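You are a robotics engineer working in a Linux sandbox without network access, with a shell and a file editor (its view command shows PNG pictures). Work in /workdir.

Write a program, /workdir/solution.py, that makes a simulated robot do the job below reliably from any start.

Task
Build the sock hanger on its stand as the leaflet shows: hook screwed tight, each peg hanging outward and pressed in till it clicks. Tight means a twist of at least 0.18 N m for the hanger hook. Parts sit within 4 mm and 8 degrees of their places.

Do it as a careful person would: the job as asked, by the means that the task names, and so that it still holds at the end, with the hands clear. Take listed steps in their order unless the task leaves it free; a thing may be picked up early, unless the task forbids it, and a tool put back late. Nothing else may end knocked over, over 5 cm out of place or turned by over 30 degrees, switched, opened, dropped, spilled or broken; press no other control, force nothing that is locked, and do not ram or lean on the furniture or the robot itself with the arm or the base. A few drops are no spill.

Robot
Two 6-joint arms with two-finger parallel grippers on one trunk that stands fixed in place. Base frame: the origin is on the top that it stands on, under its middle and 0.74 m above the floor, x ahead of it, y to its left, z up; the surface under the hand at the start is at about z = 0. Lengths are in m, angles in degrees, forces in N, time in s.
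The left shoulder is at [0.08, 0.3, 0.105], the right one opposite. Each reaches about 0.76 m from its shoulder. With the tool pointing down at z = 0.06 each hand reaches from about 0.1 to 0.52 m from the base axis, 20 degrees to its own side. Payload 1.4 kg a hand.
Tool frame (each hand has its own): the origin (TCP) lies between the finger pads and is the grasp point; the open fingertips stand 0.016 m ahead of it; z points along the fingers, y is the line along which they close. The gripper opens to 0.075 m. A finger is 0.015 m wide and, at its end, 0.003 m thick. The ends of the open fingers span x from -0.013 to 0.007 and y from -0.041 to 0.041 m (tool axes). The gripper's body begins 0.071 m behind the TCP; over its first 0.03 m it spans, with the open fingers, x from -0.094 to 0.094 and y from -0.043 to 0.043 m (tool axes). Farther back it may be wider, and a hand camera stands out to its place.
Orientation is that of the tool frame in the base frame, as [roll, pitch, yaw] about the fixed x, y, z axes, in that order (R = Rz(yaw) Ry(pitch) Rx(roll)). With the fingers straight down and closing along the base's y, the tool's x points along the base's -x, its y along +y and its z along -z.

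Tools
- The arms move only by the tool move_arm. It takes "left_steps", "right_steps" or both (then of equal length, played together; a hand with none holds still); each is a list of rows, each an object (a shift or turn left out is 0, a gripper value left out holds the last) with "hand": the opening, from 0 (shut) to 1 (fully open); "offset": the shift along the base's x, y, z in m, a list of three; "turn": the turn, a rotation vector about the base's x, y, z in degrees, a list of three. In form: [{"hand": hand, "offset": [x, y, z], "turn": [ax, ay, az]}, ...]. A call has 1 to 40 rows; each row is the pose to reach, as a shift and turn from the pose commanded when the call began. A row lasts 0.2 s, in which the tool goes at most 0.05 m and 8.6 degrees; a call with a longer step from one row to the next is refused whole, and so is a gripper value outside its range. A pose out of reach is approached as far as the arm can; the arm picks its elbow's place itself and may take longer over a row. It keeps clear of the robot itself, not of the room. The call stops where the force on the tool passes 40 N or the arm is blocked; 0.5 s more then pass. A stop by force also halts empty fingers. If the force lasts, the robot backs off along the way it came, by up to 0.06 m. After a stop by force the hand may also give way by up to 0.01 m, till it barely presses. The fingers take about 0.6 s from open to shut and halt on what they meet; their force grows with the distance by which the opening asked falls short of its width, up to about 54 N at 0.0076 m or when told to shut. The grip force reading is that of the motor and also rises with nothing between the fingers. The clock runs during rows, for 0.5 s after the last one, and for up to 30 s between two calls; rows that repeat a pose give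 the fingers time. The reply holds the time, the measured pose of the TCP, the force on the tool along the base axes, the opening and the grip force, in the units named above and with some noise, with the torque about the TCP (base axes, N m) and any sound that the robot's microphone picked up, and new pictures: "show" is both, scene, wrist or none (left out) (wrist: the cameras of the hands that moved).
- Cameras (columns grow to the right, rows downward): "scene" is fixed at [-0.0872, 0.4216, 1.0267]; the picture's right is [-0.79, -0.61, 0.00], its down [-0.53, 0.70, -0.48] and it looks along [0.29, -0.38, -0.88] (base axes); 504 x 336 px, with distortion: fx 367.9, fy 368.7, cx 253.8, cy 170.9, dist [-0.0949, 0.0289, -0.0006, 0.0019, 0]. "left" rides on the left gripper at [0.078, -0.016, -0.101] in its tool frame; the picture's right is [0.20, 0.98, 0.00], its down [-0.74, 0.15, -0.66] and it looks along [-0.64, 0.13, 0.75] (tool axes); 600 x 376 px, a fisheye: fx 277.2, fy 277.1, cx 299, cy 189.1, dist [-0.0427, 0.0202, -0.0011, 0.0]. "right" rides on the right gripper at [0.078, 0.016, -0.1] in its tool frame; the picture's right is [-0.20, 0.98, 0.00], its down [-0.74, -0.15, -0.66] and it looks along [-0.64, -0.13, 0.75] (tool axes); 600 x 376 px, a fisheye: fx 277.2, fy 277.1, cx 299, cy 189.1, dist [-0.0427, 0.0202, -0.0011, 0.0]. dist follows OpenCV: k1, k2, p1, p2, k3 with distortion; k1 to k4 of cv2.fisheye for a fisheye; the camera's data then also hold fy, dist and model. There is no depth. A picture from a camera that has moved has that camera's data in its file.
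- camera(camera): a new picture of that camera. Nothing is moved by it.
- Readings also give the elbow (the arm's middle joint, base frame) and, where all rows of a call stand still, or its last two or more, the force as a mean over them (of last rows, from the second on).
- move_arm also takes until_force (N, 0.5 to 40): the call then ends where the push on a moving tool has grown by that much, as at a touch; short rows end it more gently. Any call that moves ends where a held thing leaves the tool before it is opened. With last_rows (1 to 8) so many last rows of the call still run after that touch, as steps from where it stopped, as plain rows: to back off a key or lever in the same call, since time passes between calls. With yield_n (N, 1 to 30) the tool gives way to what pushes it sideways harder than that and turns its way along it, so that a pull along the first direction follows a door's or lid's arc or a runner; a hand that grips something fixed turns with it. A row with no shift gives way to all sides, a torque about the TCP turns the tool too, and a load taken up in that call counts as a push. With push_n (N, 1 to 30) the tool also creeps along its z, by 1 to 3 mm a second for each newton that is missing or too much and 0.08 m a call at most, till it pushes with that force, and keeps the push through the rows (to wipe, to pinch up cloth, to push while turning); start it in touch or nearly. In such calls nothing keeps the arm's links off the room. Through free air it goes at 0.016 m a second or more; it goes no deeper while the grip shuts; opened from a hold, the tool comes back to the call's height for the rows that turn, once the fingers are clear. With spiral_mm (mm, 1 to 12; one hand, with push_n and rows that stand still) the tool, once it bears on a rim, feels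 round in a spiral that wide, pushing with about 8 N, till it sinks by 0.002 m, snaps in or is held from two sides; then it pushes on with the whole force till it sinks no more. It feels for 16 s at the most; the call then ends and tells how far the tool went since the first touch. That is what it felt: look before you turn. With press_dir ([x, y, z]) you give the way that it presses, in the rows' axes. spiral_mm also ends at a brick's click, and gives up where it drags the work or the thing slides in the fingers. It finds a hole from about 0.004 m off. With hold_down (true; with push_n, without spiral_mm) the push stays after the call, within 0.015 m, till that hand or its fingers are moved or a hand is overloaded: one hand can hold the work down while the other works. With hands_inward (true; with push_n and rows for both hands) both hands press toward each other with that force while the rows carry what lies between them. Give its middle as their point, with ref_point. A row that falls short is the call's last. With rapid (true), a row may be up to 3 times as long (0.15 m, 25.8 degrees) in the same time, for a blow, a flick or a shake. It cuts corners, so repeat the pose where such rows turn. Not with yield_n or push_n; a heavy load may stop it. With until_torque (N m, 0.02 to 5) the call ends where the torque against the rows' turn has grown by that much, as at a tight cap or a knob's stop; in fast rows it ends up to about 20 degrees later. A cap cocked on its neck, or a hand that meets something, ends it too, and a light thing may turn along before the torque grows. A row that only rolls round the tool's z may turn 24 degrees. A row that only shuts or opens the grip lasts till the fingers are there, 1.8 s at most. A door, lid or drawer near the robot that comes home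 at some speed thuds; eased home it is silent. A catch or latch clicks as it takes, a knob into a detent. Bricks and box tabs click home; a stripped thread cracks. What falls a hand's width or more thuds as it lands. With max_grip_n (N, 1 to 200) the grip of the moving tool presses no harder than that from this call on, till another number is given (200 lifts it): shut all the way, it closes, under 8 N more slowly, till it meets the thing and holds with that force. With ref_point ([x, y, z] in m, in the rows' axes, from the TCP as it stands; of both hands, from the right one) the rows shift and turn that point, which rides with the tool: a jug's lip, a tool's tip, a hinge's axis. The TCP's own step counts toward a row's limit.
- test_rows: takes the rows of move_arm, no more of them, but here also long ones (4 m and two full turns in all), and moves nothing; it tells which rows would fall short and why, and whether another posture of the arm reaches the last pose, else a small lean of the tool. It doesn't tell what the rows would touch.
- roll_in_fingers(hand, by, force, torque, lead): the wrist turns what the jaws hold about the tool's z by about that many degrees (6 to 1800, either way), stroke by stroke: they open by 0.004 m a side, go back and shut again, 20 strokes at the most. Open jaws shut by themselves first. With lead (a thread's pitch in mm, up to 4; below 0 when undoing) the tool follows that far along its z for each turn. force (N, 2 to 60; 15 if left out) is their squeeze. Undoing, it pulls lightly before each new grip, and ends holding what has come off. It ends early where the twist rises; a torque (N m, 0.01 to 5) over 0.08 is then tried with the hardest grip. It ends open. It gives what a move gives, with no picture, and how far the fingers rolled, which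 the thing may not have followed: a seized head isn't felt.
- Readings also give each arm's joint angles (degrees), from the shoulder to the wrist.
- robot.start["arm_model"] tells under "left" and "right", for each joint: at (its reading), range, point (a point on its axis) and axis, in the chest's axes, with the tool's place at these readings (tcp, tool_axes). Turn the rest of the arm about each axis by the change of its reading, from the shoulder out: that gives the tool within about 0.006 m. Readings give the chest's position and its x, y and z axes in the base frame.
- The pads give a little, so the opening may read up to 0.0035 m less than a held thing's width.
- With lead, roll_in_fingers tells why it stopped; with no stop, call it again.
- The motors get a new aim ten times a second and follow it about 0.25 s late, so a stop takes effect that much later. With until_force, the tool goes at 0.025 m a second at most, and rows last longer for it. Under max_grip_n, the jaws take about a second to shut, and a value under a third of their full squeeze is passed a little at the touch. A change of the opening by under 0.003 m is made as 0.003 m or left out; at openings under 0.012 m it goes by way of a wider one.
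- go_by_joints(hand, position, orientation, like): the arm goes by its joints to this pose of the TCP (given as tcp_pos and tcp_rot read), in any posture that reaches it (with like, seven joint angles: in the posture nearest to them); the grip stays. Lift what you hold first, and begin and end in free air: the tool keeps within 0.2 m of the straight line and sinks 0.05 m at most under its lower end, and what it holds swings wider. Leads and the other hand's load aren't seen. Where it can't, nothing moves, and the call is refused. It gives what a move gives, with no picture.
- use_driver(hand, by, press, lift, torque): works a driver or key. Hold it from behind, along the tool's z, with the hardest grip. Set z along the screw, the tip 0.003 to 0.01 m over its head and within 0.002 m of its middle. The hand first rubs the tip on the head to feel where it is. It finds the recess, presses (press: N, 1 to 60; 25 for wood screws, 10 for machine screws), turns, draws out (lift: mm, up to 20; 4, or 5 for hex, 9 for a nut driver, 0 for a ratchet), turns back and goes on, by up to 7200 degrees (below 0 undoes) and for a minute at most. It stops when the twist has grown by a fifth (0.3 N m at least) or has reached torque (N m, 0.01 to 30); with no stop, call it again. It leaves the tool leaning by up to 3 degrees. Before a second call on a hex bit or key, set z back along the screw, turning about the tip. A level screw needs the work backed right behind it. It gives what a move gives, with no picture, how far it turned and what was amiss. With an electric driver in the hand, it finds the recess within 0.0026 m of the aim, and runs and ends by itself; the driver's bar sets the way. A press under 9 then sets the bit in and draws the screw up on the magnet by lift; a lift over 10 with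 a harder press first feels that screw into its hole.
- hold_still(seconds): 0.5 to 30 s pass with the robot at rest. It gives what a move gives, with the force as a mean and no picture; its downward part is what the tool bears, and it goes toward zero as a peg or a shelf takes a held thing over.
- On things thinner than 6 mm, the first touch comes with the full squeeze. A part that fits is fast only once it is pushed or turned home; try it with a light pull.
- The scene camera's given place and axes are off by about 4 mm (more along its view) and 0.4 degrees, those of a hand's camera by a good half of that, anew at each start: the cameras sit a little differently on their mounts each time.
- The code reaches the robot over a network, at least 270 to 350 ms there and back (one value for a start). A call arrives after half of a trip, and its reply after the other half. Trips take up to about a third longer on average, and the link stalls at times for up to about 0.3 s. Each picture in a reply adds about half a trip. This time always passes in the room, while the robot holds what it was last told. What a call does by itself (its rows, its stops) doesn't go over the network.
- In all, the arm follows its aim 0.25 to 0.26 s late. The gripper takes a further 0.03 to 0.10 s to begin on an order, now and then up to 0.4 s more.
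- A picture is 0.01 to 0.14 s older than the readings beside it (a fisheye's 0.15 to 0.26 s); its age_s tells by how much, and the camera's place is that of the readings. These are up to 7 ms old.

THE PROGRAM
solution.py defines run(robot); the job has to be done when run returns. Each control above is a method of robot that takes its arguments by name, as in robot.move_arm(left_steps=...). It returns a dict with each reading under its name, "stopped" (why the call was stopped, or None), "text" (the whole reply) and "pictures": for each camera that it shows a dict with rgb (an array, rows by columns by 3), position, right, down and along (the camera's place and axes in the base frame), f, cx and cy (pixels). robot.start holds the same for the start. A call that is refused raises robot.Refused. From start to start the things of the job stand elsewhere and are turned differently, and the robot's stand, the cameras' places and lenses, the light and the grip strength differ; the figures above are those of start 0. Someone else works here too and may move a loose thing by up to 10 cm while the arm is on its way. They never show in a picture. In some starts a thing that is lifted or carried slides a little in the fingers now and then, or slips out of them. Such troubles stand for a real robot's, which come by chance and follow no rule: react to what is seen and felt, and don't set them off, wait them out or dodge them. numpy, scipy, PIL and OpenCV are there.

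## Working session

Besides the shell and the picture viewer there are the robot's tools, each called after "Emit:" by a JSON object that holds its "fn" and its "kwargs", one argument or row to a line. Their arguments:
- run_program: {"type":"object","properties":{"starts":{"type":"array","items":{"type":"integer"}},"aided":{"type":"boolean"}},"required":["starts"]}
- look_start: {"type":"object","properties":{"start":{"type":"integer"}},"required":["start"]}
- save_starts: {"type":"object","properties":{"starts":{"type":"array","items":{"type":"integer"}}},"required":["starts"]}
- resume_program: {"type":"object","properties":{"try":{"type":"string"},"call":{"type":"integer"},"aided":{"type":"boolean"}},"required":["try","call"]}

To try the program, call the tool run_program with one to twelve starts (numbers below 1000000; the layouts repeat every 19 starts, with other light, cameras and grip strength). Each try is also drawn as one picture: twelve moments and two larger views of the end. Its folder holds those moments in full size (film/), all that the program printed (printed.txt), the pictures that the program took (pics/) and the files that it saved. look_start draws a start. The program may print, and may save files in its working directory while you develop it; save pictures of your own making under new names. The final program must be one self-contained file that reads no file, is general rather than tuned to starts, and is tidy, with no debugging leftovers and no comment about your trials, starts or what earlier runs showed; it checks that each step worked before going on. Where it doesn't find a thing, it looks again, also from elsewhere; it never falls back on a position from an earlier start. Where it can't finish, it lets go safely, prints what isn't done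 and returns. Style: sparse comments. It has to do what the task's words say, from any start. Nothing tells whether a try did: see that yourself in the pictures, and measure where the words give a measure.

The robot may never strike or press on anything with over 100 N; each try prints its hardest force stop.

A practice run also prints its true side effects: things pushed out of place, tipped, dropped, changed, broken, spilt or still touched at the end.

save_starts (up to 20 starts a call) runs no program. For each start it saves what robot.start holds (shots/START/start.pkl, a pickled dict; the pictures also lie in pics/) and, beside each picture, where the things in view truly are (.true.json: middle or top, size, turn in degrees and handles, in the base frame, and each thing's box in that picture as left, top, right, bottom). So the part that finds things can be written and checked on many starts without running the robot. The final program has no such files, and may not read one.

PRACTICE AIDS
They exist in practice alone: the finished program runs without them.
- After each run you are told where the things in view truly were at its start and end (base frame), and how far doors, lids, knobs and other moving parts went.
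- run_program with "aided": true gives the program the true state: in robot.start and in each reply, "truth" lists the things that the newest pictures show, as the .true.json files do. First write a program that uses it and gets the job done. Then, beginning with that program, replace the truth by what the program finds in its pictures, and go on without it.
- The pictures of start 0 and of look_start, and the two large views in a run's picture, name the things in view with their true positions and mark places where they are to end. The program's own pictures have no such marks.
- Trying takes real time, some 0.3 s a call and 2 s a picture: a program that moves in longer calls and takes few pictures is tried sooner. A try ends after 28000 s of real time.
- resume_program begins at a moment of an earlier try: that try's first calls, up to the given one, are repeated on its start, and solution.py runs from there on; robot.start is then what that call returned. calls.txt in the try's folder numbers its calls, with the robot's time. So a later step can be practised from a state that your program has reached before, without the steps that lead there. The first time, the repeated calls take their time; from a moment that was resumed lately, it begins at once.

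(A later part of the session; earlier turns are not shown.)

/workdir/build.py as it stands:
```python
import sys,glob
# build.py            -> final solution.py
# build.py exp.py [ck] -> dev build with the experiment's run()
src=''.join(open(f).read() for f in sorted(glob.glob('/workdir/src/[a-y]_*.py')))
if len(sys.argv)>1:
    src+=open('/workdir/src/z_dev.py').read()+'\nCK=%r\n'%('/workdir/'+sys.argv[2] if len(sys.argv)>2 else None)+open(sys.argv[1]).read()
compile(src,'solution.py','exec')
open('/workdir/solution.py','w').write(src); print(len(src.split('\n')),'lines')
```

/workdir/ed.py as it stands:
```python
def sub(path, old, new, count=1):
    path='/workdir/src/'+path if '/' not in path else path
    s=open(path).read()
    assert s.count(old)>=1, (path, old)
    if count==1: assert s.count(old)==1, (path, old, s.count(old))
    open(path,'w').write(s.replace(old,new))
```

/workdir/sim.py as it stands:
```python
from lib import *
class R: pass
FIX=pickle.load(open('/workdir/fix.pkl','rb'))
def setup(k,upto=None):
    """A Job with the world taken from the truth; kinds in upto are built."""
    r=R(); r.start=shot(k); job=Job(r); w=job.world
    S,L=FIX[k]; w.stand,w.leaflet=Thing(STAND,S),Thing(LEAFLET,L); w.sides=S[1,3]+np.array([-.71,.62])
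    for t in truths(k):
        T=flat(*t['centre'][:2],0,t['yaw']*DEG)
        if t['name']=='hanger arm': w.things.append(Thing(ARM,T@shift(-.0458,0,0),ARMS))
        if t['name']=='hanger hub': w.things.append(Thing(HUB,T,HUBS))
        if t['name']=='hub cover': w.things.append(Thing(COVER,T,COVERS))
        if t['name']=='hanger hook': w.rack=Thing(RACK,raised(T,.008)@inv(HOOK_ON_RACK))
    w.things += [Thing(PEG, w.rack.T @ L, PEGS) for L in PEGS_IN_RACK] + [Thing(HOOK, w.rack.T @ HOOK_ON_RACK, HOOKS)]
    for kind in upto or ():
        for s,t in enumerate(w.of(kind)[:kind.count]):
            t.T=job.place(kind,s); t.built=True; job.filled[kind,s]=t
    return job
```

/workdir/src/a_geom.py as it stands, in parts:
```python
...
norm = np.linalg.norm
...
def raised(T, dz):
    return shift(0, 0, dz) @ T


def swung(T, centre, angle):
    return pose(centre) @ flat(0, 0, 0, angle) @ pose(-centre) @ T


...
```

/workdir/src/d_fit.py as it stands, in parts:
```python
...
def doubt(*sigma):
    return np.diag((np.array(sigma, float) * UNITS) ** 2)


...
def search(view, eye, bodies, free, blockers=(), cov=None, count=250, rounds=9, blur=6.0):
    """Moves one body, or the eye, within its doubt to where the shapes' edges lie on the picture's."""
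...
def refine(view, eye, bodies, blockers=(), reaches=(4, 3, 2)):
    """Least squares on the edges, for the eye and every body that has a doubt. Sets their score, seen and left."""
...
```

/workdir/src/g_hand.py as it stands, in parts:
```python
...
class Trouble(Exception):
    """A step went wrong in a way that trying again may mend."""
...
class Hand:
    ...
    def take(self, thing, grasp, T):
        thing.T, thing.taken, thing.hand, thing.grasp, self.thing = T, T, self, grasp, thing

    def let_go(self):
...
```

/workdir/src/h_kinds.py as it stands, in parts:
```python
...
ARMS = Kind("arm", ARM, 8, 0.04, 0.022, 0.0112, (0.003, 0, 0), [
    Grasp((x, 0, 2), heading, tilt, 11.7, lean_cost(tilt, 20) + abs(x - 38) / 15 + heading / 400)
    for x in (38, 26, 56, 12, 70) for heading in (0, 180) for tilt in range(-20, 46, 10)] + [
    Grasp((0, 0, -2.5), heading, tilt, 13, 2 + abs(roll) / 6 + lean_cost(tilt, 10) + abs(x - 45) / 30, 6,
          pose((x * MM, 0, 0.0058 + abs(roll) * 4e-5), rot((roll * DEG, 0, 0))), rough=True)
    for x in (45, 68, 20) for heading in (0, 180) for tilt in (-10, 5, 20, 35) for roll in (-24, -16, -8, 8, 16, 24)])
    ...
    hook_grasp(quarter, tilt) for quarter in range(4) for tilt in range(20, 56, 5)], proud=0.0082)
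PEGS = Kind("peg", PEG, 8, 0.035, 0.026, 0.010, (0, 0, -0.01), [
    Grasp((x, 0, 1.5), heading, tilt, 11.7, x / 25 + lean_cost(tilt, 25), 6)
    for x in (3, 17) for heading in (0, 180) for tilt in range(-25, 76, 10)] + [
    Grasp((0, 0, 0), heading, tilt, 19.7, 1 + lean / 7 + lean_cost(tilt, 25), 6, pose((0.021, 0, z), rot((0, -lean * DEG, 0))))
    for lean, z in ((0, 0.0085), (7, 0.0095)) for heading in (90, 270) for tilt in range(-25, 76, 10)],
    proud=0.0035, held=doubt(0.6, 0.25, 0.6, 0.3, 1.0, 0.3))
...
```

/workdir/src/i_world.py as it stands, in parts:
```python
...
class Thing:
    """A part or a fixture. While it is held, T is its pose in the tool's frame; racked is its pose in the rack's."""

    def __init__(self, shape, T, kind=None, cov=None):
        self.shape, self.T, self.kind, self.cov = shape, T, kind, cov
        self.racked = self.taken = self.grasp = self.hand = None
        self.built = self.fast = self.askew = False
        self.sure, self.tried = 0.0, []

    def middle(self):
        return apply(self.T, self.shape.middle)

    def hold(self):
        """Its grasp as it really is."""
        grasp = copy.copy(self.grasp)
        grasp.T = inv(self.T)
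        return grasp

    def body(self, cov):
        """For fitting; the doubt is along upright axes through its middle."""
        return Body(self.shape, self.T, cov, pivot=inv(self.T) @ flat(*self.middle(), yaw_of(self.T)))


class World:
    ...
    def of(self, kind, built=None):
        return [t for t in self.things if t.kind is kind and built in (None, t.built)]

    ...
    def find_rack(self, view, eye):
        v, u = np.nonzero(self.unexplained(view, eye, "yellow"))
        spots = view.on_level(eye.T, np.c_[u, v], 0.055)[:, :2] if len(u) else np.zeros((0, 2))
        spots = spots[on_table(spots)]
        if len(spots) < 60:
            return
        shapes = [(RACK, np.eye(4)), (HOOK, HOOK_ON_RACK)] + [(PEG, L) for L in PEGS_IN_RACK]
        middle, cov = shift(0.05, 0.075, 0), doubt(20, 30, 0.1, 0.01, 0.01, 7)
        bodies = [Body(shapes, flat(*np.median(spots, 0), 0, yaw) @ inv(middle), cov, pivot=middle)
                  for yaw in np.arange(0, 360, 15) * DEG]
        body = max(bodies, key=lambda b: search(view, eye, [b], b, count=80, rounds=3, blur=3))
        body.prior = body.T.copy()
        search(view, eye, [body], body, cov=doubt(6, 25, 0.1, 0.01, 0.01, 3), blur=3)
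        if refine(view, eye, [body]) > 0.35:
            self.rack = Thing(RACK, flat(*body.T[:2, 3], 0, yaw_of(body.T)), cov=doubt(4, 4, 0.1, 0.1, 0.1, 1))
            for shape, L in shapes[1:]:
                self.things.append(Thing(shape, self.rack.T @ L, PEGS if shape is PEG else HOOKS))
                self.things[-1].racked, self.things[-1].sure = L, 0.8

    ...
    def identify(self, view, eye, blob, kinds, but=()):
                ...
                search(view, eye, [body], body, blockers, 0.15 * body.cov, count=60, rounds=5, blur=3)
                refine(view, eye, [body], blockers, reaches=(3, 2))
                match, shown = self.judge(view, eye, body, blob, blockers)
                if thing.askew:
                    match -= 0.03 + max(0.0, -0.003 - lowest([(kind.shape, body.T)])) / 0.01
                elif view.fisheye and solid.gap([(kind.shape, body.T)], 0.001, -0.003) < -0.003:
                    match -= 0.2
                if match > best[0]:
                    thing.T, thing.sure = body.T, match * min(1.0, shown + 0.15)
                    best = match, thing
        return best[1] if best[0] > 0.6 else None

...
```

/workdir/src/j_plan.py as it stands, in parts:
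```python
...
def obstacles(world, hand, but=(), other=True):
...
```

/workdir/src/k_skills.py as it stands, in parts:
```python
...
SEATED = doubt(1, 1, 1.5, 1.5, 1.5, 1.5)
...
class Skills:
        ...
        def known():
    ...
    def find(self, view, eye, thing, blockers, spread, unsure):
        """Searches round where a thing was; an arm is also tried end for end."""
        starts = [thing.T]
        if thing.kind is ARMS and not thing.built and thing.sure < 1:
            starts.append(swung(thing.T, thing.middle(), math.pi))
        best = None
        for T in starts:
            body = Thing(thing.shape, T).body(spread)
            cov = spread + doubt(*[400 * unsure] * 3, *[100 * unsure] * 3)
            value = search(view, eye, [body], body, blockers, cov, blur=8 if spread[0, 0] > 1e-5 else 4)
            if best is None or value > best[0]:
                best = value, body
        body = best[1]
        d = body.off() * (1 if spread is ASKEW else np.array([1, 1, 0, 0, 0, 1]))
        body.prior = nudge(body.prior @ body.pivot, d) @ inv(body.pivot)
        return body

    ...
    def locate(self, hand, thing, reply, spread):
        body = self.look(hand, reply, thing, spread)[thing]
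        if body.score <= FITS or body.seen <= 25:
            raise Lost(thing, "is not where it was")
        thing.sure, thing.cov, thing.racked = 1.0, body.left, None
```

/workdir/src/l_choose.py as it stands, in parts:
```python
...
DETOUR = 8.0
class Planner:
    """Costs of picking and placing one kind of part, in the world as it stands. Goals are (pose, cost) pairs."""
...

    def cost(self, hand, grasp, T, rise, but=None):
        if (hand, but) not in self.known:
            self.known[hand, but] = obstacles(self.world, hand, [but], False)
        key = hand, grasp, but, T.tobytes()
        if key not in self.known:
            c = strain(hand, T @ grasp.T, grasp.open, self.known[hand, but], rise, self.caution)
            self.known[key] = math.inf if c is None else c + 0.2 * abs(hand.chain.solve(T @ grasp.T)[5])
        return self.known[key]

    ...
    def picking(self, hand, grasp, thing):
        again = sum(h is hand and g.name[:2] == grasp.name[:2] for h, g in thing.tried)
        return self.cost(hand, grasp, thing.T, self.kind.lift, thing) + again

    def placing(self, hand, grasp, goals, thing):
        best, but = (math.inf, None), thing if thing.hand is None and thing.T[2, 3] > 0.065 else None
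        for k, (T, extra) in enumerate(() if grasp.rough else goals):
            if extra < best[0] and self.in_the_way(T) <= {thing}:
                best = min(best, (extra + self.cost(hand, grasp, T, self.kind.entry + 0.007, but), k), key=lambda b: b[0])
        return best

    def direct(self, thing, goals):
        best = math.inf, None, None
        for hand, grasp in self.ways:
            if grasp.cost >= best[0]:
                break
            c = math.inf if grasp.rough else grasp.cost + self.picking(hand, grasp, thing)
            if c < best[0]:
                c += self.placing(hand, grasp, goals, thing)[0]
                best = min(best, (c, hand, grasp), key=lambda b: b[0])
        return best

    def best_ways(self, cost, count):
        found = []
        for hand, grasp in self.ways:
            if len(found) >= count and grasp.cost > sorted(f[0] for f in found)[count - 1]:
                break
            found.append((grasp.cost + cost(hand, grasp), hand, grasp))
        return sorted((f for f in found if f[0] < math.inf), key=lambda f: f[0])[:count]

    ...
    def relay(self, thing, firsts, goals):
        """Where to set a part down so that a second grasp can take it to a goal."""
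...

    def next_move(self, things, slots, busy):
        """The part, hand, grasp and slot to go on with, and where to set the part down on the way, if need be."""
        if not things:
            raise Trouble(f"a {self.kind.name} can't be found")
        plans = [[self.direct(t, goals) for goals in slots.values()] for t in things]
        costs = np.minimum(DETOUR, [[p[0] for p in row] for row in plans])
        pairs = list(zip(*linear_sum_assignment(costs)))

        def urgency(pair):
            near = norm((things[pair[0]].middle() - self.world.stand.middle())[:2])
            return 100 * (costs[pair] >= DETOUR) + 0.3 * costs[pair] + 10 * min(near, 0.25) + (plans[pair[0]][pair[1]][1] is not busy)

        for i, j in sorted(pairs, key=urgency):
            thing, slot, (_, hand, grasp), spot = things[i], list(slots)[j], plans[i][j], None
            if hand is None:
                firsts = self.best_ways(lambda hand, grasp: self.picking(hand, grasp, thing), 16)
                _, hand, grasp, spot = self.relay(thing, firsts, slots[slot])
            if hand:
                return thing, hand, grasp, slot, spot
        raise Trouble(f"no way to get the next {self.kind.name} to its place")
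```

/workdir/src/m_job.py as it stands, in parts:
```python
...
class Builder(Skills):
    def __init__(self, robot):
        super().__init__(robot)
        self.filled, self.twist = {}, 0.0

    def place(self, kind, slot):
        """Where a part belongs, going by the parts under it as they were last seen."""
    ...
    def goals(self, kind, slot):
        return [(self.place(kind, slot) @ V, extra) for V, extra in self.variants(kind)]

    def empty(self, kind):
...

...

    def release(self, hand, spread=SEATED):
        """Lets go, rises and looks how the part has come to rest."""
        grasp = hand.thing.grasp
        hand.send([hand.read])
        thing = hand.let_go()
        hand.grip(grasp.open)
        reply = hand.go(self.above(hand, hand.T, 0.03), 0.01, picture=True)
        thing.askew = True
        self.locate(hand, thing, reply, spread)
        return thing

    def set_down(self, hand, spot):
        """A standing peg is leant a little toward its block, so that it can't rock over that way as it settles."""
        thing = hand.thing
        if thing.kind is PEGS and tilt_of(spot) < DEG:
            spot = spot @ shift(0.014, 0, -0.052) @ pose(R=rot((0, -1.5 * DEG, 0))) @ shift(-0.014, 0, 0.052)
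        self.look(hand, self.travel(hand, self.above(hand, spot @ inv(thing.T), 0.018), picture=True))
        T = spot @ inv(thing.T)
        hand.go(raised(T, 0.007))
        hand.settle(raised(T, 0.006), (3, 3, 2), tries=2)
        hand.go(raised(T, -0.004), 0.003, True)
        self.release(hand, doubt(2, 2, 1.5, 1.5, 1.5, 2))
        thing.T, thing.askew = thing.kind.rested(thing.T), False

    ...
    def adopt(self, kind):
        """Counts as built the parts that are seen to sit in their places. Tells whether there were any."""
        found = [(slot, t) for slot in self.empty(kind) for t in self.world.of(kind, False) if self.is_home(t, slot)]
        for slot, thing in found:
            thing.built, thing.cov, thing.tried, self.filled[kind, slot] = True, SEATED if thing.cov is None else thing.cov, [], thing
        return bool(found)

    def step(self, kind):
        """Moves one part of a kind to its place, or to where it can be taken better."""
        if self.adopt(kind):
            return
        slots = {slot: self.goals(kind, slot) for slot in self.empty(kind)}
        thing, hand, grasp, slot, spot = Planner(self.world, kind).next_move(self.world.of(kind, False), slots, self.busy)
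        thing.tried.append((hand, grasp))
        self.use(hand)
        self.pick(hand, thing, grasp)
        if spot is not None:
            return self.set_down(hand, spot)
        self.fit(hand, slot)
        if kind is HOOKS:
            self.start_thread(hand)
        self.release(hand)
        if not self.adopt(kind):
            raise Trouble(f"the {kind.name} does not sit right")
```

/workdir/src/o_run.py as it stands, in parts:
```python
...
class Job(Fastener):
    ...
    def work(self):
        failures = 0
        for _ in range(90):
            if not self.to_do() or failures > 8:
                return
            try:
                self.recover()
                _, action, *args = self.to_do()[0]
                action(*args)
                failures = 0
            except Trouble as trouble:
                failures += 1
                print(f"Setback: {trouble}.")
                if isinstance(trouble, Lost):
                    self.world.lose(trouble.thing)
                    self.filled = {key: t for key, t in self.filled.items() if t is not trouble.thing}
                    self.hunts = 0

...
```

View /tmp/m.png

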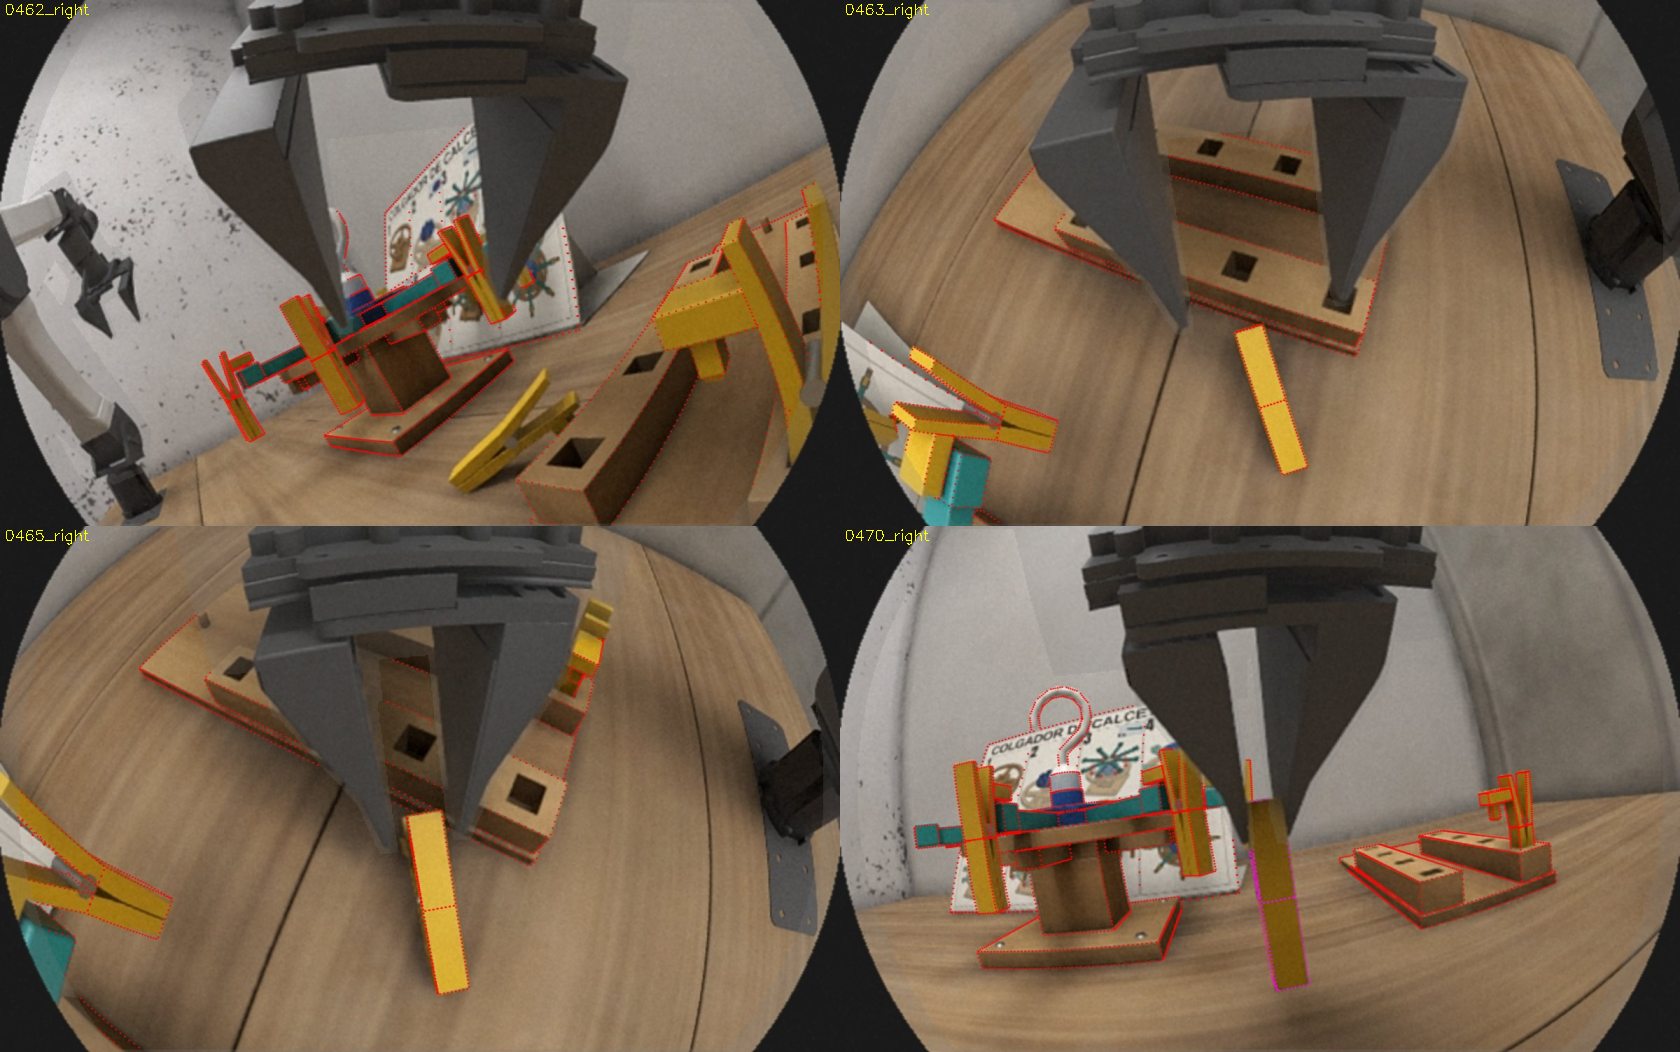

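```bash
cd /workdir && cp -r src old/src6 && cat > _e.py <<'EOF'
from ed import sub
# things know their slot
sub('i_world.py','''    """A part or a fixture. While it is held, T is its pose in the tool's frame; racked is its pose in the rack's."""
''','''    """A part or a fixture. While it is held, T is its pose in the tool's frame; racked is its pose in the rack's;
    others are further poses that it may be in."""
''')
sub('i_world.py','''        self.racked = self.taken = self.grasp = self.hand = None
        self.built = self.fast = self.askew = False
        self.sure, self.tried = 0.0, []
''','''        self.racked = self.taken = self.grasp = self.hand = self.slot = None
        self.fast = self.askew = False
        self.sure, self.tried, self.others = 0.0, [], []

    @property
    def built(self):
        return self.slot is not None
''')
sub('g_hand.py','''        thing.T, thing.taken, thing.hand, thing.grasp, self.thing = T, T, self, grasp, thing
''','''        thing.T, thing.taken, thing.hand, thing.grasp, thing.slot, self.thing = T, T, self, grasp, None, thing
''')
sub('m_job.py','''        self.filled, self.twist = {}, 0.0
''','''        self.twist = 0.0

    @property
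    def filled(self):
        return {(t.kind, t.slot): t for t in self.world.things if t.built}
''')
sub('m_job.py','''            thing.built, thing.cov, thing.tried, self.filled[kind, slot] = True, SEATED if thing.cov is None else thing.cov, [], thing
''','''            thing.slot, thing.cov, thing.tried = slot, SEATED if thing.cov is None else thing.cov, []
''')
sub('o_run.py','''                    self.filled = {key: t for key, t in self.filled.items() if t is not trouble.thing}
''','')
# other poses
sub('k_skills.py','''        """Searches round where a thing was; an arm is also tried end for end."""
        starts = [thing.T]
        if thing.kind is ARMS and not thing.built and thing.sure < 1:
            starts.append(swung(thing.T, thing.middle(), math.pi))
        best = None
        for T in starts:
''','''        """Searches round the poses that a thing may be in."""
        best = None
        for T in [thing.T] + thing.others:
''')
sub('k_skills.py','''        thing.sure, thing.cov, thing.racked = 1.0, body.left, None''','''        thing.sure, thing.cov, thing.racked, thing.others = 1.0, body.left, None, []''')
sub('i_world.py','''                    thing.T, thing.sure = body.T, match * min(1.0, shown + 0.15)
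''','''                    thing.T, thing.sure = body.T, match * min(1.0, shown + 0.15)
                    thing.others = [swung(thing.T, thing.middle(), math.pi)] if kind is ARMS else []
''')
sub('m_job.py','''    def release(self, hand, spread=SEATED):''','''    def release(self, hand, others=(), spread=SEATED):''')
sub('m_job.py','''        thing.askew = True
''','''        thing.askew, thing.others = True, list(others)
''')
sub('m_job.py','''self.release(hand, doubt(2, 2, 1.5, 1.5, 1.5, 2))''','''self.release(hand, (), doubt(2, 2, 1.5, 1.5, 1.5, 2))''')
sub('m_job.py','''        self.release(hand)
        if not''','''        self.release(hand, [raised(self.place(kind, slot), 0.7 * kind.proud)] if kind in (ARMS, PEGS) else [])
        if not''')
sub('h_kinds.py','0.026, 0.010, (0, 0, -0.01), [','0.026, 0.013, (0, 0, -0.011), [')
# shuffle
sub('l_choose.py','''    def cost(self, hand, grasp, T, rise, but=None):
        if (hand, but) not in self.known:
            self.known[hand, but] = obstacles(self.world, hand, [but], False)
''','''    def cost(self, hand, grasp, T, rise, *but):
        if (hand, but) not in self.known:
            self.known[hand, but] = obstacles(self.world, hand, but, False)
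''')
sub('l_choose.py','''    def placing(self, hand, grasp, goals, thing):
        best, but = (math.inf, None), thing if thing.hand is None and thing.T[2, 3] > 0.065 else None
''','''    def placing(self, hand, grasp, goals, thing, *gone):
        best, but = (math.inf, None), gone + (thing,) * int(thing.hand is None and thing.T[2, 3] > 0.065)
''')
sub('l_choose.py','self.kind.entry + 0.007, but), k)','self.kind.entry + 0.006, *but), k)')
sub('l_choose.py','''    def direct(self, thing, goals):''','''    def direct(self, thing, goals, *gone):''')
sub('l_choose.py','''c += self.placing(hand, grasp, goals, thing)[0]
''','''c += self.placing(hand, grasp, goals, thing, *gone)[0]
''')
s=open('src/l_choose.py').read()
i=s.index('    def next_move')
s=s[:i]+'''    def shuffle(self, thing, slot, slots):
        """Which loosely seated peg to move on into an empty slot, so that a peg from afar can follow it into its own."""
        seated = {t.slot: t for t in self.world.of(self.kind, True) if not t.fast}
        moves, todo = {k: (self.direct(thing, slots[k], t)[0], None) for k, t in seated.items()}, set(seated) | {slot}
        moves[slot] = math.inf, None
        while True:
            here = min(todo, key=lambda k: moves[k][0])
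            if here == slot or moves[here][0] == math.inf:
                return moves[slot][1]
            todo.remove(here)
            for k in todo:
                cost, hand, grasp = self.direct(seated[here], slots[k], *[seated[k]] if k in seated else [])
                moves[k] = min(moves[k], (moves[here][0] + cost + 3, (seated[here], hand, grasp)), key=lambda m: m[0])

    def next_move(self, slots, empty, busy):
        """The part, hand, grasp and slot to go on with, and where to set the part down on the way, if need be."""
        things = self.world.of(self.kind, False)
        if not things:
            raise Trouble(f"a {self.kind.name} can't be found")
        plans = [[self.direct(t, slots[slot]) for slot in empty] for t in things]
        costs = np.minimum(DETOUR, [[p[0] for p in row] for row in plans])

        def urgency(pair):
            near = norm((things[pair[0]].middle() - self.world.stand.middle())[:2])
            return 100 * (costs[pair] >= DETOUR) + 0.3 * costs[pair] + 10 * min(near, 0.25) + (plans[pair[0]][pair[1]][1] is not busy)

        pairs = [(things[i], empty[j], *plans[i][j][1:]) for i, j in sorted(zip(*linear_sum_assignment(costs)), key=urgency)]
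        for thing, slot, hand, grasp in pairs:
            move = (thing, hand, grasp) if hand else self.shuffle(thing, slot, slots) if self.kind is PEGS else None
            if move:
                return *move, slot, None
        for thing, slot, _, _ in pairs:
            firsts = self.best_ways(lambda hand, grasp: self.picking(hand, grasp, thing), 16)
            _, hand, grasp, spot = self.relay(thing, firsts, slots[slot])
            if hand:
                return thing, hand, grasp, slot, spot
        raise Trouble(f"no way to get the next {self.kind.name} to its place")
'''
open('src/l_choose.py','w').write(s)
sub('m_job.py','''        slots = {slot: self.goals(kind, slot) for slot in self.empty(kind)}
        thing, hand, grasp, slot, spot = Planner(self.world, kind).next_move(self.world.of(kind, False), slots, self.busy)
''','''        slots = [self.goals(kind, slot) for slot in range(kind.count)]
        thing, hand, grasp, slot, spot = Planner(self.world, kind).next_move(slots, self.empty(kind), self.busy)
''')
sub('i_world.py','''        body = max(bodies, key=lambda b: search(view, eye, [b], b, count=80, rounds=3, blur=3))
        body.prior = body.T.copy()
        search(view, eye, [body], body, cov=doubt(6, 25, 0.1, 0.01, 0.01, 3), blur=3)
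        if refine(view, eye, [body]) > 0.35:
''','''        bodies = sorted(bodies, key=lambda b: -search(view, eye, [b], b, count=80, rounds=3, blur=3))[:4]
        for body in bodies:
            body.prior = body.T.copy()
            search(view, eye, [body], body, cov=doubt(6, 25, 0.1, 0.01, 0.01, 3), blur=3)
        body = max(bodies, key=lambda b: refine(view, eye, [b]))
        if body.score > 0.35:
''')
sub('/workdir/sim.py','t.built=True; job.filled[kind,s]=t','t.slot=s')
EOF
python3 _e.py && cat lib.py | head -30; (python3 mock.py 0 1 2 3 4 5 6 7 8 9 > /tmp/mk0.txt 2>&1 &) ; timeout 570 python3 mock.py 10 11 12 13 14 15 16 17 18 > /tmp/mk1.txt 2>&1; grep -h -E "RESULT|Setback|RELAY|Error|OUT OF" /tmp/mk0.txt /tmp/mk1.txt
```

```text
import glob,os,json,pickle,sys,time
for f in sorted(glob.glob('/workdir/src/[a-y]_*.py')): exec(compile(open(f).read(),f,'exec'))
np.set_printoptions(suppress=True,linewidth=200,precision=2)
def loadv(path):
    p=json.load(open(path[:-4]+'.json')); p['rgb']=cv2.imread(path)[:,:,::-1].copy(); v=View(p); v.name=path; return v
def shot(k): return pickle.load(open(f'/workdir/shots/{k}/start.pkl','rb'))
def truths(k):
    out={}
    for c in ('scene','left','right'):
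        for t in json.load(open(f'/workdir/shots/{k}/pics/000_{c}.true.json'))['things']: out[(t['name'],tuple(t['centre']))]=t
    return list(out.values())
def overlay(view,objs,C):
    out=[np.zeros((0,2))]; Ts=[(s,inv(C)@T) for s,T in objs]
    for k,(s,T) in enumerate(Ts):
        i,uv,n=visible(view,s,T,Ts[:k]+Ts[k+1:]); out.append(uv)
    return np.vstack(out)

def mm(v): return np.round(np.asarray(v)*1000,1)
def six(d): return np.round(np.asarray(d)/UNITS,1)
RESULT 0 [] 410 calls 755.8000000000001 s 52
RESULT 1 [] 411 calls 762.5 s 47
RESULT 2 [] 383 calls 694.3000000000001 s 48
RESULT 3 [] 410 calls 749.2 s 41
RESULT 4 [] 410 calls 763.4000000000001 s 41
RESULT 5 [] 410 calls 749.8000000000001 s 52
RESULT 6 [] 410 calls 762.4000000000001 s 47
RESULT 7 [] 423 calls 776.5 s 54
RESULT 8 [] 410 calls 751.4000000000001 s 49
RESULT 10 [] 410 calls 757.4000000000001 s 48
RESULT 11 [] 410 calls 752.4000000000001 s 48
[926] PLAN arm [337.  438.    7.2] left [38, 0, 2]/180/0 slot 1 RELAY [294.9 509.4   0. ] yaw -40.0 tilt 0.0
RESULT 12 [] 397 calls 712.1 s 51
[1323] PLAN arm [573.  620.    7.2] left [0, 0, -2]/0/5 slot 1 RELAY [424.2 515.    0. ] yaw 0.0 tilt 0.0
RESULT 13 [] 395 calls 720.5 s 48
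RESULT 14 [] 410 calls 758.6 s 45
RESULT 15 [] 410 calls 754.0 s 46
RESULT 16 [] 410 calls 754.6 s 54
RESULT 17 [] 424 calls 786.0 s 47
[3375] PLAN arm [552.  365.    7.2] left [0, 0, -2]/180/5 slot 1 RELAY [427.  259.9   0. ] yaw 80.0 tilt 0.0
RESULT 18 [] 425 calls 791.3000000000001 s 53
```

```bash
cd /workdir && sleep 20; grep -h -E "RESULT 9|Setback|RELAY|Error|OUT OF" /tmp/mk0.txt; grep -h "PLAN peg" /tmp/mk0.txt | head -22; cat t41.py | head -30; python3 build.py exp/e6.py; python3 undef.py
```

```text
[3771] PLAN arm [223.  191.    7.2] left [0, 0, -2]/0/20 slot 1 RELAY [237.1 274.7   0. ] yaw -60.0 tilt 0.0
[3796] PLAN arm [149.  318.    7.2] left [0, 0, -2]/0/5 slot 5 RELAY [217.  219.3   0. ] yaw 20.0 tilt 0.0
RESULT 9 [] 435 calls 800.3000000000001 s 55
[168] PLAN peg [ 267.2 -233.1   41.9] right [3, 0, 2]/180/25 slot 5 
[181] PLAN peg [ 367.2 -231.4   41.9] right [0, 0, 0]/90/25 slot 7 
[194] PLAN peg [ 368.5 -303.4   41.9] right [0, 0, 0]/90/25 slot 6 
[207] PLAN peg [ 217.2 -234.    41.9] right [3, 0, 2]/180/25 slot 4 
[220] PLAN peg [ 318.5 -304.2   41.9] right [0, 0, 0]/90/55 slot 0 
[233] PLAN peg [508.4  20.9  89. ] left [0, 0, 0]/270/55 slot 1 
[247] PLAN peg [ 317.2 -232.3   41.9] right [0, 0, 0]/90/55 slot 0 
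[261] PLAN peg [243.4  19.8  89. ] left [17, 0, 2]/180/25 slot 2 
[275] PLAN peg [ 268.5 -305.1   41.9] right [3, 0, 2]/180/25 slot 4 
[289] PLAN peg [243.4  19.8  89. ] left [17, 0, 2]/180/25 slot 3 
[303] PLAN peg [ 218.5 -306.    41.9] right [3, 0, 2]/180/25 slot 4 
[579] PLAN peg [ 330.8 -221.4   41.9] right [3, 0, 2]/180/25 slot 5 
[592] PLAN peg [ 322.1 -292.8   41.9] right [0, 0, 0]/90/25 slot 6 
[605] PLAN peg [ 281.2 -215.3   41.9] right [3, 0, 2]/180/25 slot 4 
[618] PLAN peg [ 421.3 -305.    41.9] right [0, 0, 0]/90/35 slot 7 
[631] PLAN peg [ 371.7 -298.9   41.9] right [0, 0, 0]/90/55 slot 0 
[644] PLAN peg [522.4  79.4  89. ] left [0, 0, 0]/270/65 slot 1 
[658] PLAN peg [ 430.1 -233.6   41.9] right [0, 0, 0]/90/55 slot 0 
[672] PLAN peg [257.4  79.9  89. ] left [17, 0, 2]/180/25 slot 2 
[686] PLAN peg [ 380.5 -227.5   41.9] right [3, 0, 2]/180/25 slot 4 
[700] PLAN peg [257.4  79.9  89. ] left [17, 0, 2]/180/25 slot 3 
[714] PLAN peg [ 272.4 -286.7   41.9] right [3, 0, 2]/180/25 slot 4 
from sim import *
import sim
_ref=refine; SC=[]
def rf(view,eye,bodies,*a,**k):
    r=_ref(view,eye,bodies,*a,**k)
    if len(bodies[0].shapes)>5: SC.append((r,bodies[0].seen))
    return r
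World.find_rack.__globals__['refine']=rf
def one(k):
    st=shot(k)
    class Rb:
        start=st
    job=Job(Rb()); w=job.world; view=View(st['pictures']['scene']); eye=Body([],view.T); w.mask_robot(view,view.T,job.hands)
    w.stand,w.leaflet=Thing(STAND,FIX[k%19][0]),Thing(LEAFLET,FIX[k%19][1]); tr=truths(k%19)
    hk=[t for t in tr if t['name']=='hanger hook'][0]; Tr=raised(flat(*hk['centre'][:2],0,hk['yaw']*DEG),.008)@inv(HOOK_ON_RACK); out='%d'%k
    for _ in range(3):
        w.rack=None; w.things=[]; SC.clear(); w.find_rack(view,eye); t=w.rack
        out+=' | '+('NONE' if t is None else ('%.0f/%.0f'%(norm((t.T-Tr)[:2,3])*1000,wrap(yaw_of(t.T)-yaw_of(Tr))/DEG))+(' WRONG' if norm((t.T-Tr)[:2,3])>.03 else ''))+' %.2f/%d'%(SC[-1] if SC else (0,0))
    return out
if __name__=='__main__':
    import multiprocessing as mp
    ks=list(map(int,sys.argv[1:])) or sorted(int(os.path.basename(d)) for d in glob.glob('shots/*'))
    cv2.setNumThreads(1)
    with mp.Pool(2) as p:
        for o in p.imap(one,ks): print(o,flush=True)
2373 lines
undefined set()
unknown attrs set()
unused {'CK', 'state', 'truth'}
```

Emit:
{"fn": "run_program", "kwargs": {
  "starts": [28,32]
}}

```text
start 28: the program ran to its end; ended at 602 s after 264 calls; force stops 0; side effects: none; picture: runs/020_start28/film.png
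truly, at the start (base frame, m): hanger hub middle [0.258, -0.409, 0.031], turned -113.0 degrees; hub cover middle [0.418, -0.422, 0.009], turned -66.0 degrees; hanger arm middle [0.223, 0.191, 0.008], turned -52.0 degrees; hanger arm middle [0.324, 0.275, 0.008], turned -105.0 degrees; hanger arm middle [0.377, 0.263, 0.008], turned -93.0 degrees; hanger arm middle [0.422, 0.236, 0.008], turned -100.0 degrees; hanger arm middle [0.149, 0.318, 0.008], turned -90.0 degrees; hanger arm middle [0.221, 0.396, 0.008], turned -102.0 degrees; hanger arm middle [0.52, 0.439, 0.008], turned -103.0 degrees; hanger arm middle [0.397, 0.405, 0.008], turned -123.0 degrees; hanger hook middle [0.425, -0.279, 0.054], turned -92.0 degrees; sock peg middle [0.197, -0.227, 0.042], turned -92.0 degrees; sock peg middle [0.247, -0.228, 0.042], turned -92.0 degrees; sock peg middle [0.297, -0.23, 0.042], turned -92.0 degrees; sock peg middle [0.347, -0.231, 0.042], turned -92.0 degrees; sock peg middle [0.195, -0.299, 0.042], turned -92.0 degrees
truly, at the end (base frame, m): hanger hub middle [0.38, 0.069, 0.101], turned 0.0 degrees; hub cover middle [0.418, -0.422, 0.009], turned -66.0 degrees; hanger arm middle [0.433, 0.124, 0.097], turned 46.0 degrees; hanger arm middle [0.38, -0.006, 0.097], turned -90.0 degrees; hanger arm middle [0.455, 0.07, 0.097], turned 1.0 degrees; hanger arm middle [0.434, 0.017, 0.097], turned -44.0 degrees; hanger arm middle [0.149, 0.318, 0.008], turned -90.0 degrees; hanger arm middle [0.326, 0.123, 0.097], turned 135.0 degrees; hanger arm middle [0.304, 0.069, 0.097], turned -180.0 degrees; hanger arm middle [0.379, 0.145, 0.097], turned 91.0 degrees; hanger hook middle [0.425, -0.279, 0.054], turned -92.0 degrees; sock peg middle [0.197, -0.227,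 0.042], turned -92.0 degrees; sock peg middle [0.247, -0.228, 0.042], turned -92.0 degrees; sock peg middle [0.297, -0.23, 0.042], turned -92.0 degrees; sock peg middle [0.347, -0.231, 0.042], turned -92.0 degrees; sock peg middle [0.195, -0.299, 0.042], turned -92.0 degrees
w 8 (row 8: joint 4 at its end (1 is at the shoulder); short by 0.007 m and 6.0 degrees)', 'stops so far: 1']
Setback: the arm was missed by the fingers.
[251] LOSE arm [153.3 359.4   0.1] yaw -89.4 tilt 0.3
[252] look left eye [ 0.  0.  0. -0. -0.  0.]  1.7s
[252]    ADD arm [153.4 358.6   0. ] yaw -89.7 tilt 0.2 sure 0.93 
[252] PLAN arm [153.6 312.8   7.2] left [0, 0, -2]/0/5 slot 2 RELAY [233.  315.1   0. ] yaw -100.0 tilt 0.0
[253]     move_arm stopped: None ['left hand out of reach, approached as far as the arm can: row 2 (row 2: joint 4 at its end (1 is at the shoulder); short by 0.006 m and 8.0 degrees)', 'stops so far: 1']
[254]     move_arm stopped: None ['stops so far: 1']
[254] look left eye [ 0.   0.  -0.   0.1 -0.  -0. ] arm:0.86/238[-0.3 0.6 -0. -0. -0.  0.3] 0.3s
[255]     move_arm stopped: None ['stops so far: 1']
[256]     move_arm stopped: None ['stops so far: 1']
[256] look left eye [ 0.   0.   0.2  0.1 -0.  -0. ] arm:0.93/213[ 0.1 0.6 0. -0.  0. -0.2] 0.2s
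[257]     move_arm stopped: None ['stops so far: 1']
[258]     move_arm stopped: None ['stops so far: 1']
[259]     move_arm stopped: None ['stops so far: 1']
[260]     move_arm stopped: None ['stops so far: 1']
[261]     move_arm stopped: None ['stops so far: 1']
[262]     move_arm stopped: None ['stops so far: 1']
[263]     move_arm stopped: None ['left hand out of reach, approached as far as the arm can: row 11 (row 11: joint 4, 6 at its end (1 is at the shoulder); short by 0.008 m and 9.0 degrees)', 'stops so far: 1']
Setback: the arm was missed by the fingers.
[263] LOSE arm [153.4 359.1   0. ] yaw -89.8 tilt 0.2
[264]     move_arm stopped: None ['left hand out of reach, approached as far as the arm can: row 1 (row 1: joint 4, 6 at its end (1 is at the shoulder); short by 0.004 m and 8.0 degrees)', 'stops so far: 1']
[264] CHECKPOINT end real 1105s sim 602.0
[264] stand [387.2  65.5   0. ] yaw 0.2 tilt 0.0
[264]    arm 6 [408.8  86.5  90. ] yaw 46.3 tilt 0.6
[264]    arm 1 [357.1  64.4  90.3] yaw -179.5 tilt 0.9
[264]    arm 5 [417.3  65.5  89.5] yaw 0.7 tilt 0.5
[264]    arm 7 [387.4  95.1  90.3] yaw 90.9 tilt 0.8
[264]    hub 0 [386.9  65.6  70.6] yaw 134.2 tilt 0.1
[264]    arm 3 [387.7  35.3  90. ] yaw -89.6 tilt 1.3
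[264]    arm 4 [408.4  44.3  89.6] yaw -43.7 tilt 0.5
[264]    arm 0 [366.5  86.6  90.1] yaw 135.4 tilt 0.5
Not done: placing 1 arm(s), placing 1 cover(s), placing 1 hook(s), tightening the hook, placing 8 peg(s), pressing 8 peg(s) in, straightening the hanger.

start 32: the program ran to its end; ended at 1668 s after 684 calls; force stops 0; side effects: none; picture: runs/020_start32/film.png
truly, at the start (base frame, m): hanger hub middle [0.274, -0.234, 0.031], turned -92.0 degrees; hub cover middle [0.445, -0.179, 0.009], turned -114.0 degrees; hanger arm middle [0.192, 0.353, 0.008], turned -128.0 degrees; hanger arm middle [0.334, 0.488, 0.008], turned -109.0 degrees; hanger arm middle [0.393, 0.481, 0.008], turned -85.0 degrees; hanger arm middle [0.452, 0.481, 0.008], turned -79.0 degrees; hanger arm middle [0.255, 0.613, 0.008], turned -63.0 degrees; hanger arm middle [0.339, 0.636, 0.008], turned -99.0 degrees; hanger arm middle [0.393, 0.613, 0.008], turned -81.0 degrees; hanger arm middle [0.573, 0.62, 0.008], turned -78.0 degrees; hanger hook middle [0.38, -0.009, 0.054], turned -120.0 degrees; sock peg middle [0.204, 0.146, 0.042], turned -120.0 degrees; sock peg middle [0.247, 0.12, 0.042], turned -120.0 degrees; sock peg middle [0.29, 0.095, 0.042], turned -120.0 degrees; sock peg middle [0.334, 0.07, 0.042], turned -120.0 degrees; sock peg middle [0.168, 0.083, 0.042], turned -120.0 degrees
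truly, at the end (base frame, m): hanger hub middle [0.38, 0.27, 0.101], turned 0.0 degrees; hub cover middle [0.38, 0.269, 0.111], turned -74.0 degrees; hanger arm middle [0.381, 0.194, 0.097], turned -89.0 degrees; hanger arm middle [0.379, 0.345, 0.097], turned 92.0 degrees; hanger arm middle [0.326, 0.322, 0.097], turned 137.0 degrees; hanger arm middle [0.456, 0.271, 0.097], turned 2.0 degrees; hanger arm middle [0.435, 0.218, 0.097], turned -43.0 degrees; hanger arm middle [0.305, 0.268, 0.097], turned -178.0 degrees; hanger arm middle [0.329, 0.215, 0.097], turned -132.0 degrees; hanger arm middle [0.433, 0.323, 0.097], turned 46.0 degrees; hanger hook middle [0.38, 0.269, 0.166], turned -108.0 degrees; sock peg middle [0.476, 0.179, 0.088], turned -42.0 degrees; sock peg middle [0.285, 0.36, 0.087], turned 138.0 degrees; sock peg middle [0.249, 0.266, 0.087], turned -178.0 degrees; sock peg middle [0.382, 0.137, 0.087], turned -90.0 degrees; sock peg middle [0.472, 0.364, 0.087], turned 47.0 degrees

[675]     move_arm stopped: None ['left hand out of reach, approached as far as the arm can: row 1 (row 1: joint 1 at its end (1 is at the shoulder); short by 0.042 m and 7.0 degrees)']
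[676] look right eye [-0.1  0.1 -0.2  0.  -0.1  0. ] leaf:0.84/89 rack:0.90/108 0.1s
[678]     move_arm stopped: None ['left hand out of reach, approached as far as the arm can: row 1 (row 1: joint 1 at its end (1 is at the shoulder); short by 0.045 m and 7.0 degrees)']
[679] look left eye [ 0.  0.  0.  0.  0. -0.]  0.0s
[680]     move_arm stopped: None ['left hand out of reach, approached as far as the arm can: row 1 (row 1: joint 1 at its end (1 is at the shoulder); short by 0.051 m and 6.0 degrees)']
[681] look right eye [-0.   0.  -0.1 -0.  -0.1 -0.1] leaf:0.70/239 rack:0.76/553 0.1s
[683]     move_arm stopped: None ['left hand out of reach, approached as far as the arm can: row 1 (row 1: joint 1 at its end (1 is at the shoulder); short by 0.034 m and 5.0 degrees)']
[683] look left eye [ 0.  0.  0.  0.  0. -0.]  0.0s
Setback: a peg can't be found.
Setback: a peg can't be found.
Setback: a peg can't be found.
Setback: a peg can't be found.
Setback: a peg can't be found.
[684]     move_arm stopped: None ['left hand out of reach, approached as far as the arm can: row 1 (row 1: joint 1 at its end (1 is at the shoulder); short by 0.042 m and 6.0 degrees)']
[684] CHECKPOINT end real 3958s sim 1667.5
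[684] stand [384.9 277.4   0. ] yaw 0.1 tilt 0.0
[684]    hook 0 [384.3 275.9 120.5] yaw -108.4 tilt 0.3
[684]    peg 0 [297.2 359.2 105.8] yaw 137.5 tilt 0.4
[684]    peg 1 [264.8 272.8 106.2] yaw -178.5 tilt 0.2
[684]    peg 3 [387.6 157.2 105.5] yaw -89.0 tilt 0.1
[684]    peg 6 [468.3 361.9 106.2] yaw 46.6 tilt 0.4
[684]    peg 7 [380.9 396.8 106.2] yaw 93.0 tilt 0.5
[684]    peg 5 [504.6 279.5 105.6] yaw 2.8 tilt 0.6
[684]    peg 2 [303.9 188.3 106.5] yaw -132.3 tilt 0.3
[684]    cover 0 [384.5 276.1 102. ] yaw 43.7 tilt 0.4
[684]    arm 2 [364.  255.1  89.8] yaw -132.2 tilt 1.0
[684]    arm 6 [405.8 296.7  89.8] yaw 46.1 tilt 1.3
[684]    arm 1 [356.  276.7  89.8] yaw -178.1 tilt 0.4
[684]    arm 0 [364.8 297.7  89.8] yaw 137.0 tilt 1.7
[684]    arm 5 [414.  276.3  89.8] yaw 2.2 tilt 0.3
[684]    hub 0 [384.5 276.2  70.1] yaw 135.3 tilt 0.0
[684]    arm 3 [385.  247.4  90. ] yaw -88.3 tilt 1.2
[684]    arm 7 [385.  306.1  90. ] yaw 91.9 tilt 1.9
[684]    arm 4 [405.2 256.3  90. ] yaw -42.9 tilt 1.4
Not done: placing 1 peg(s), pressing 2 peg(s) in, straightening the hanger.
```

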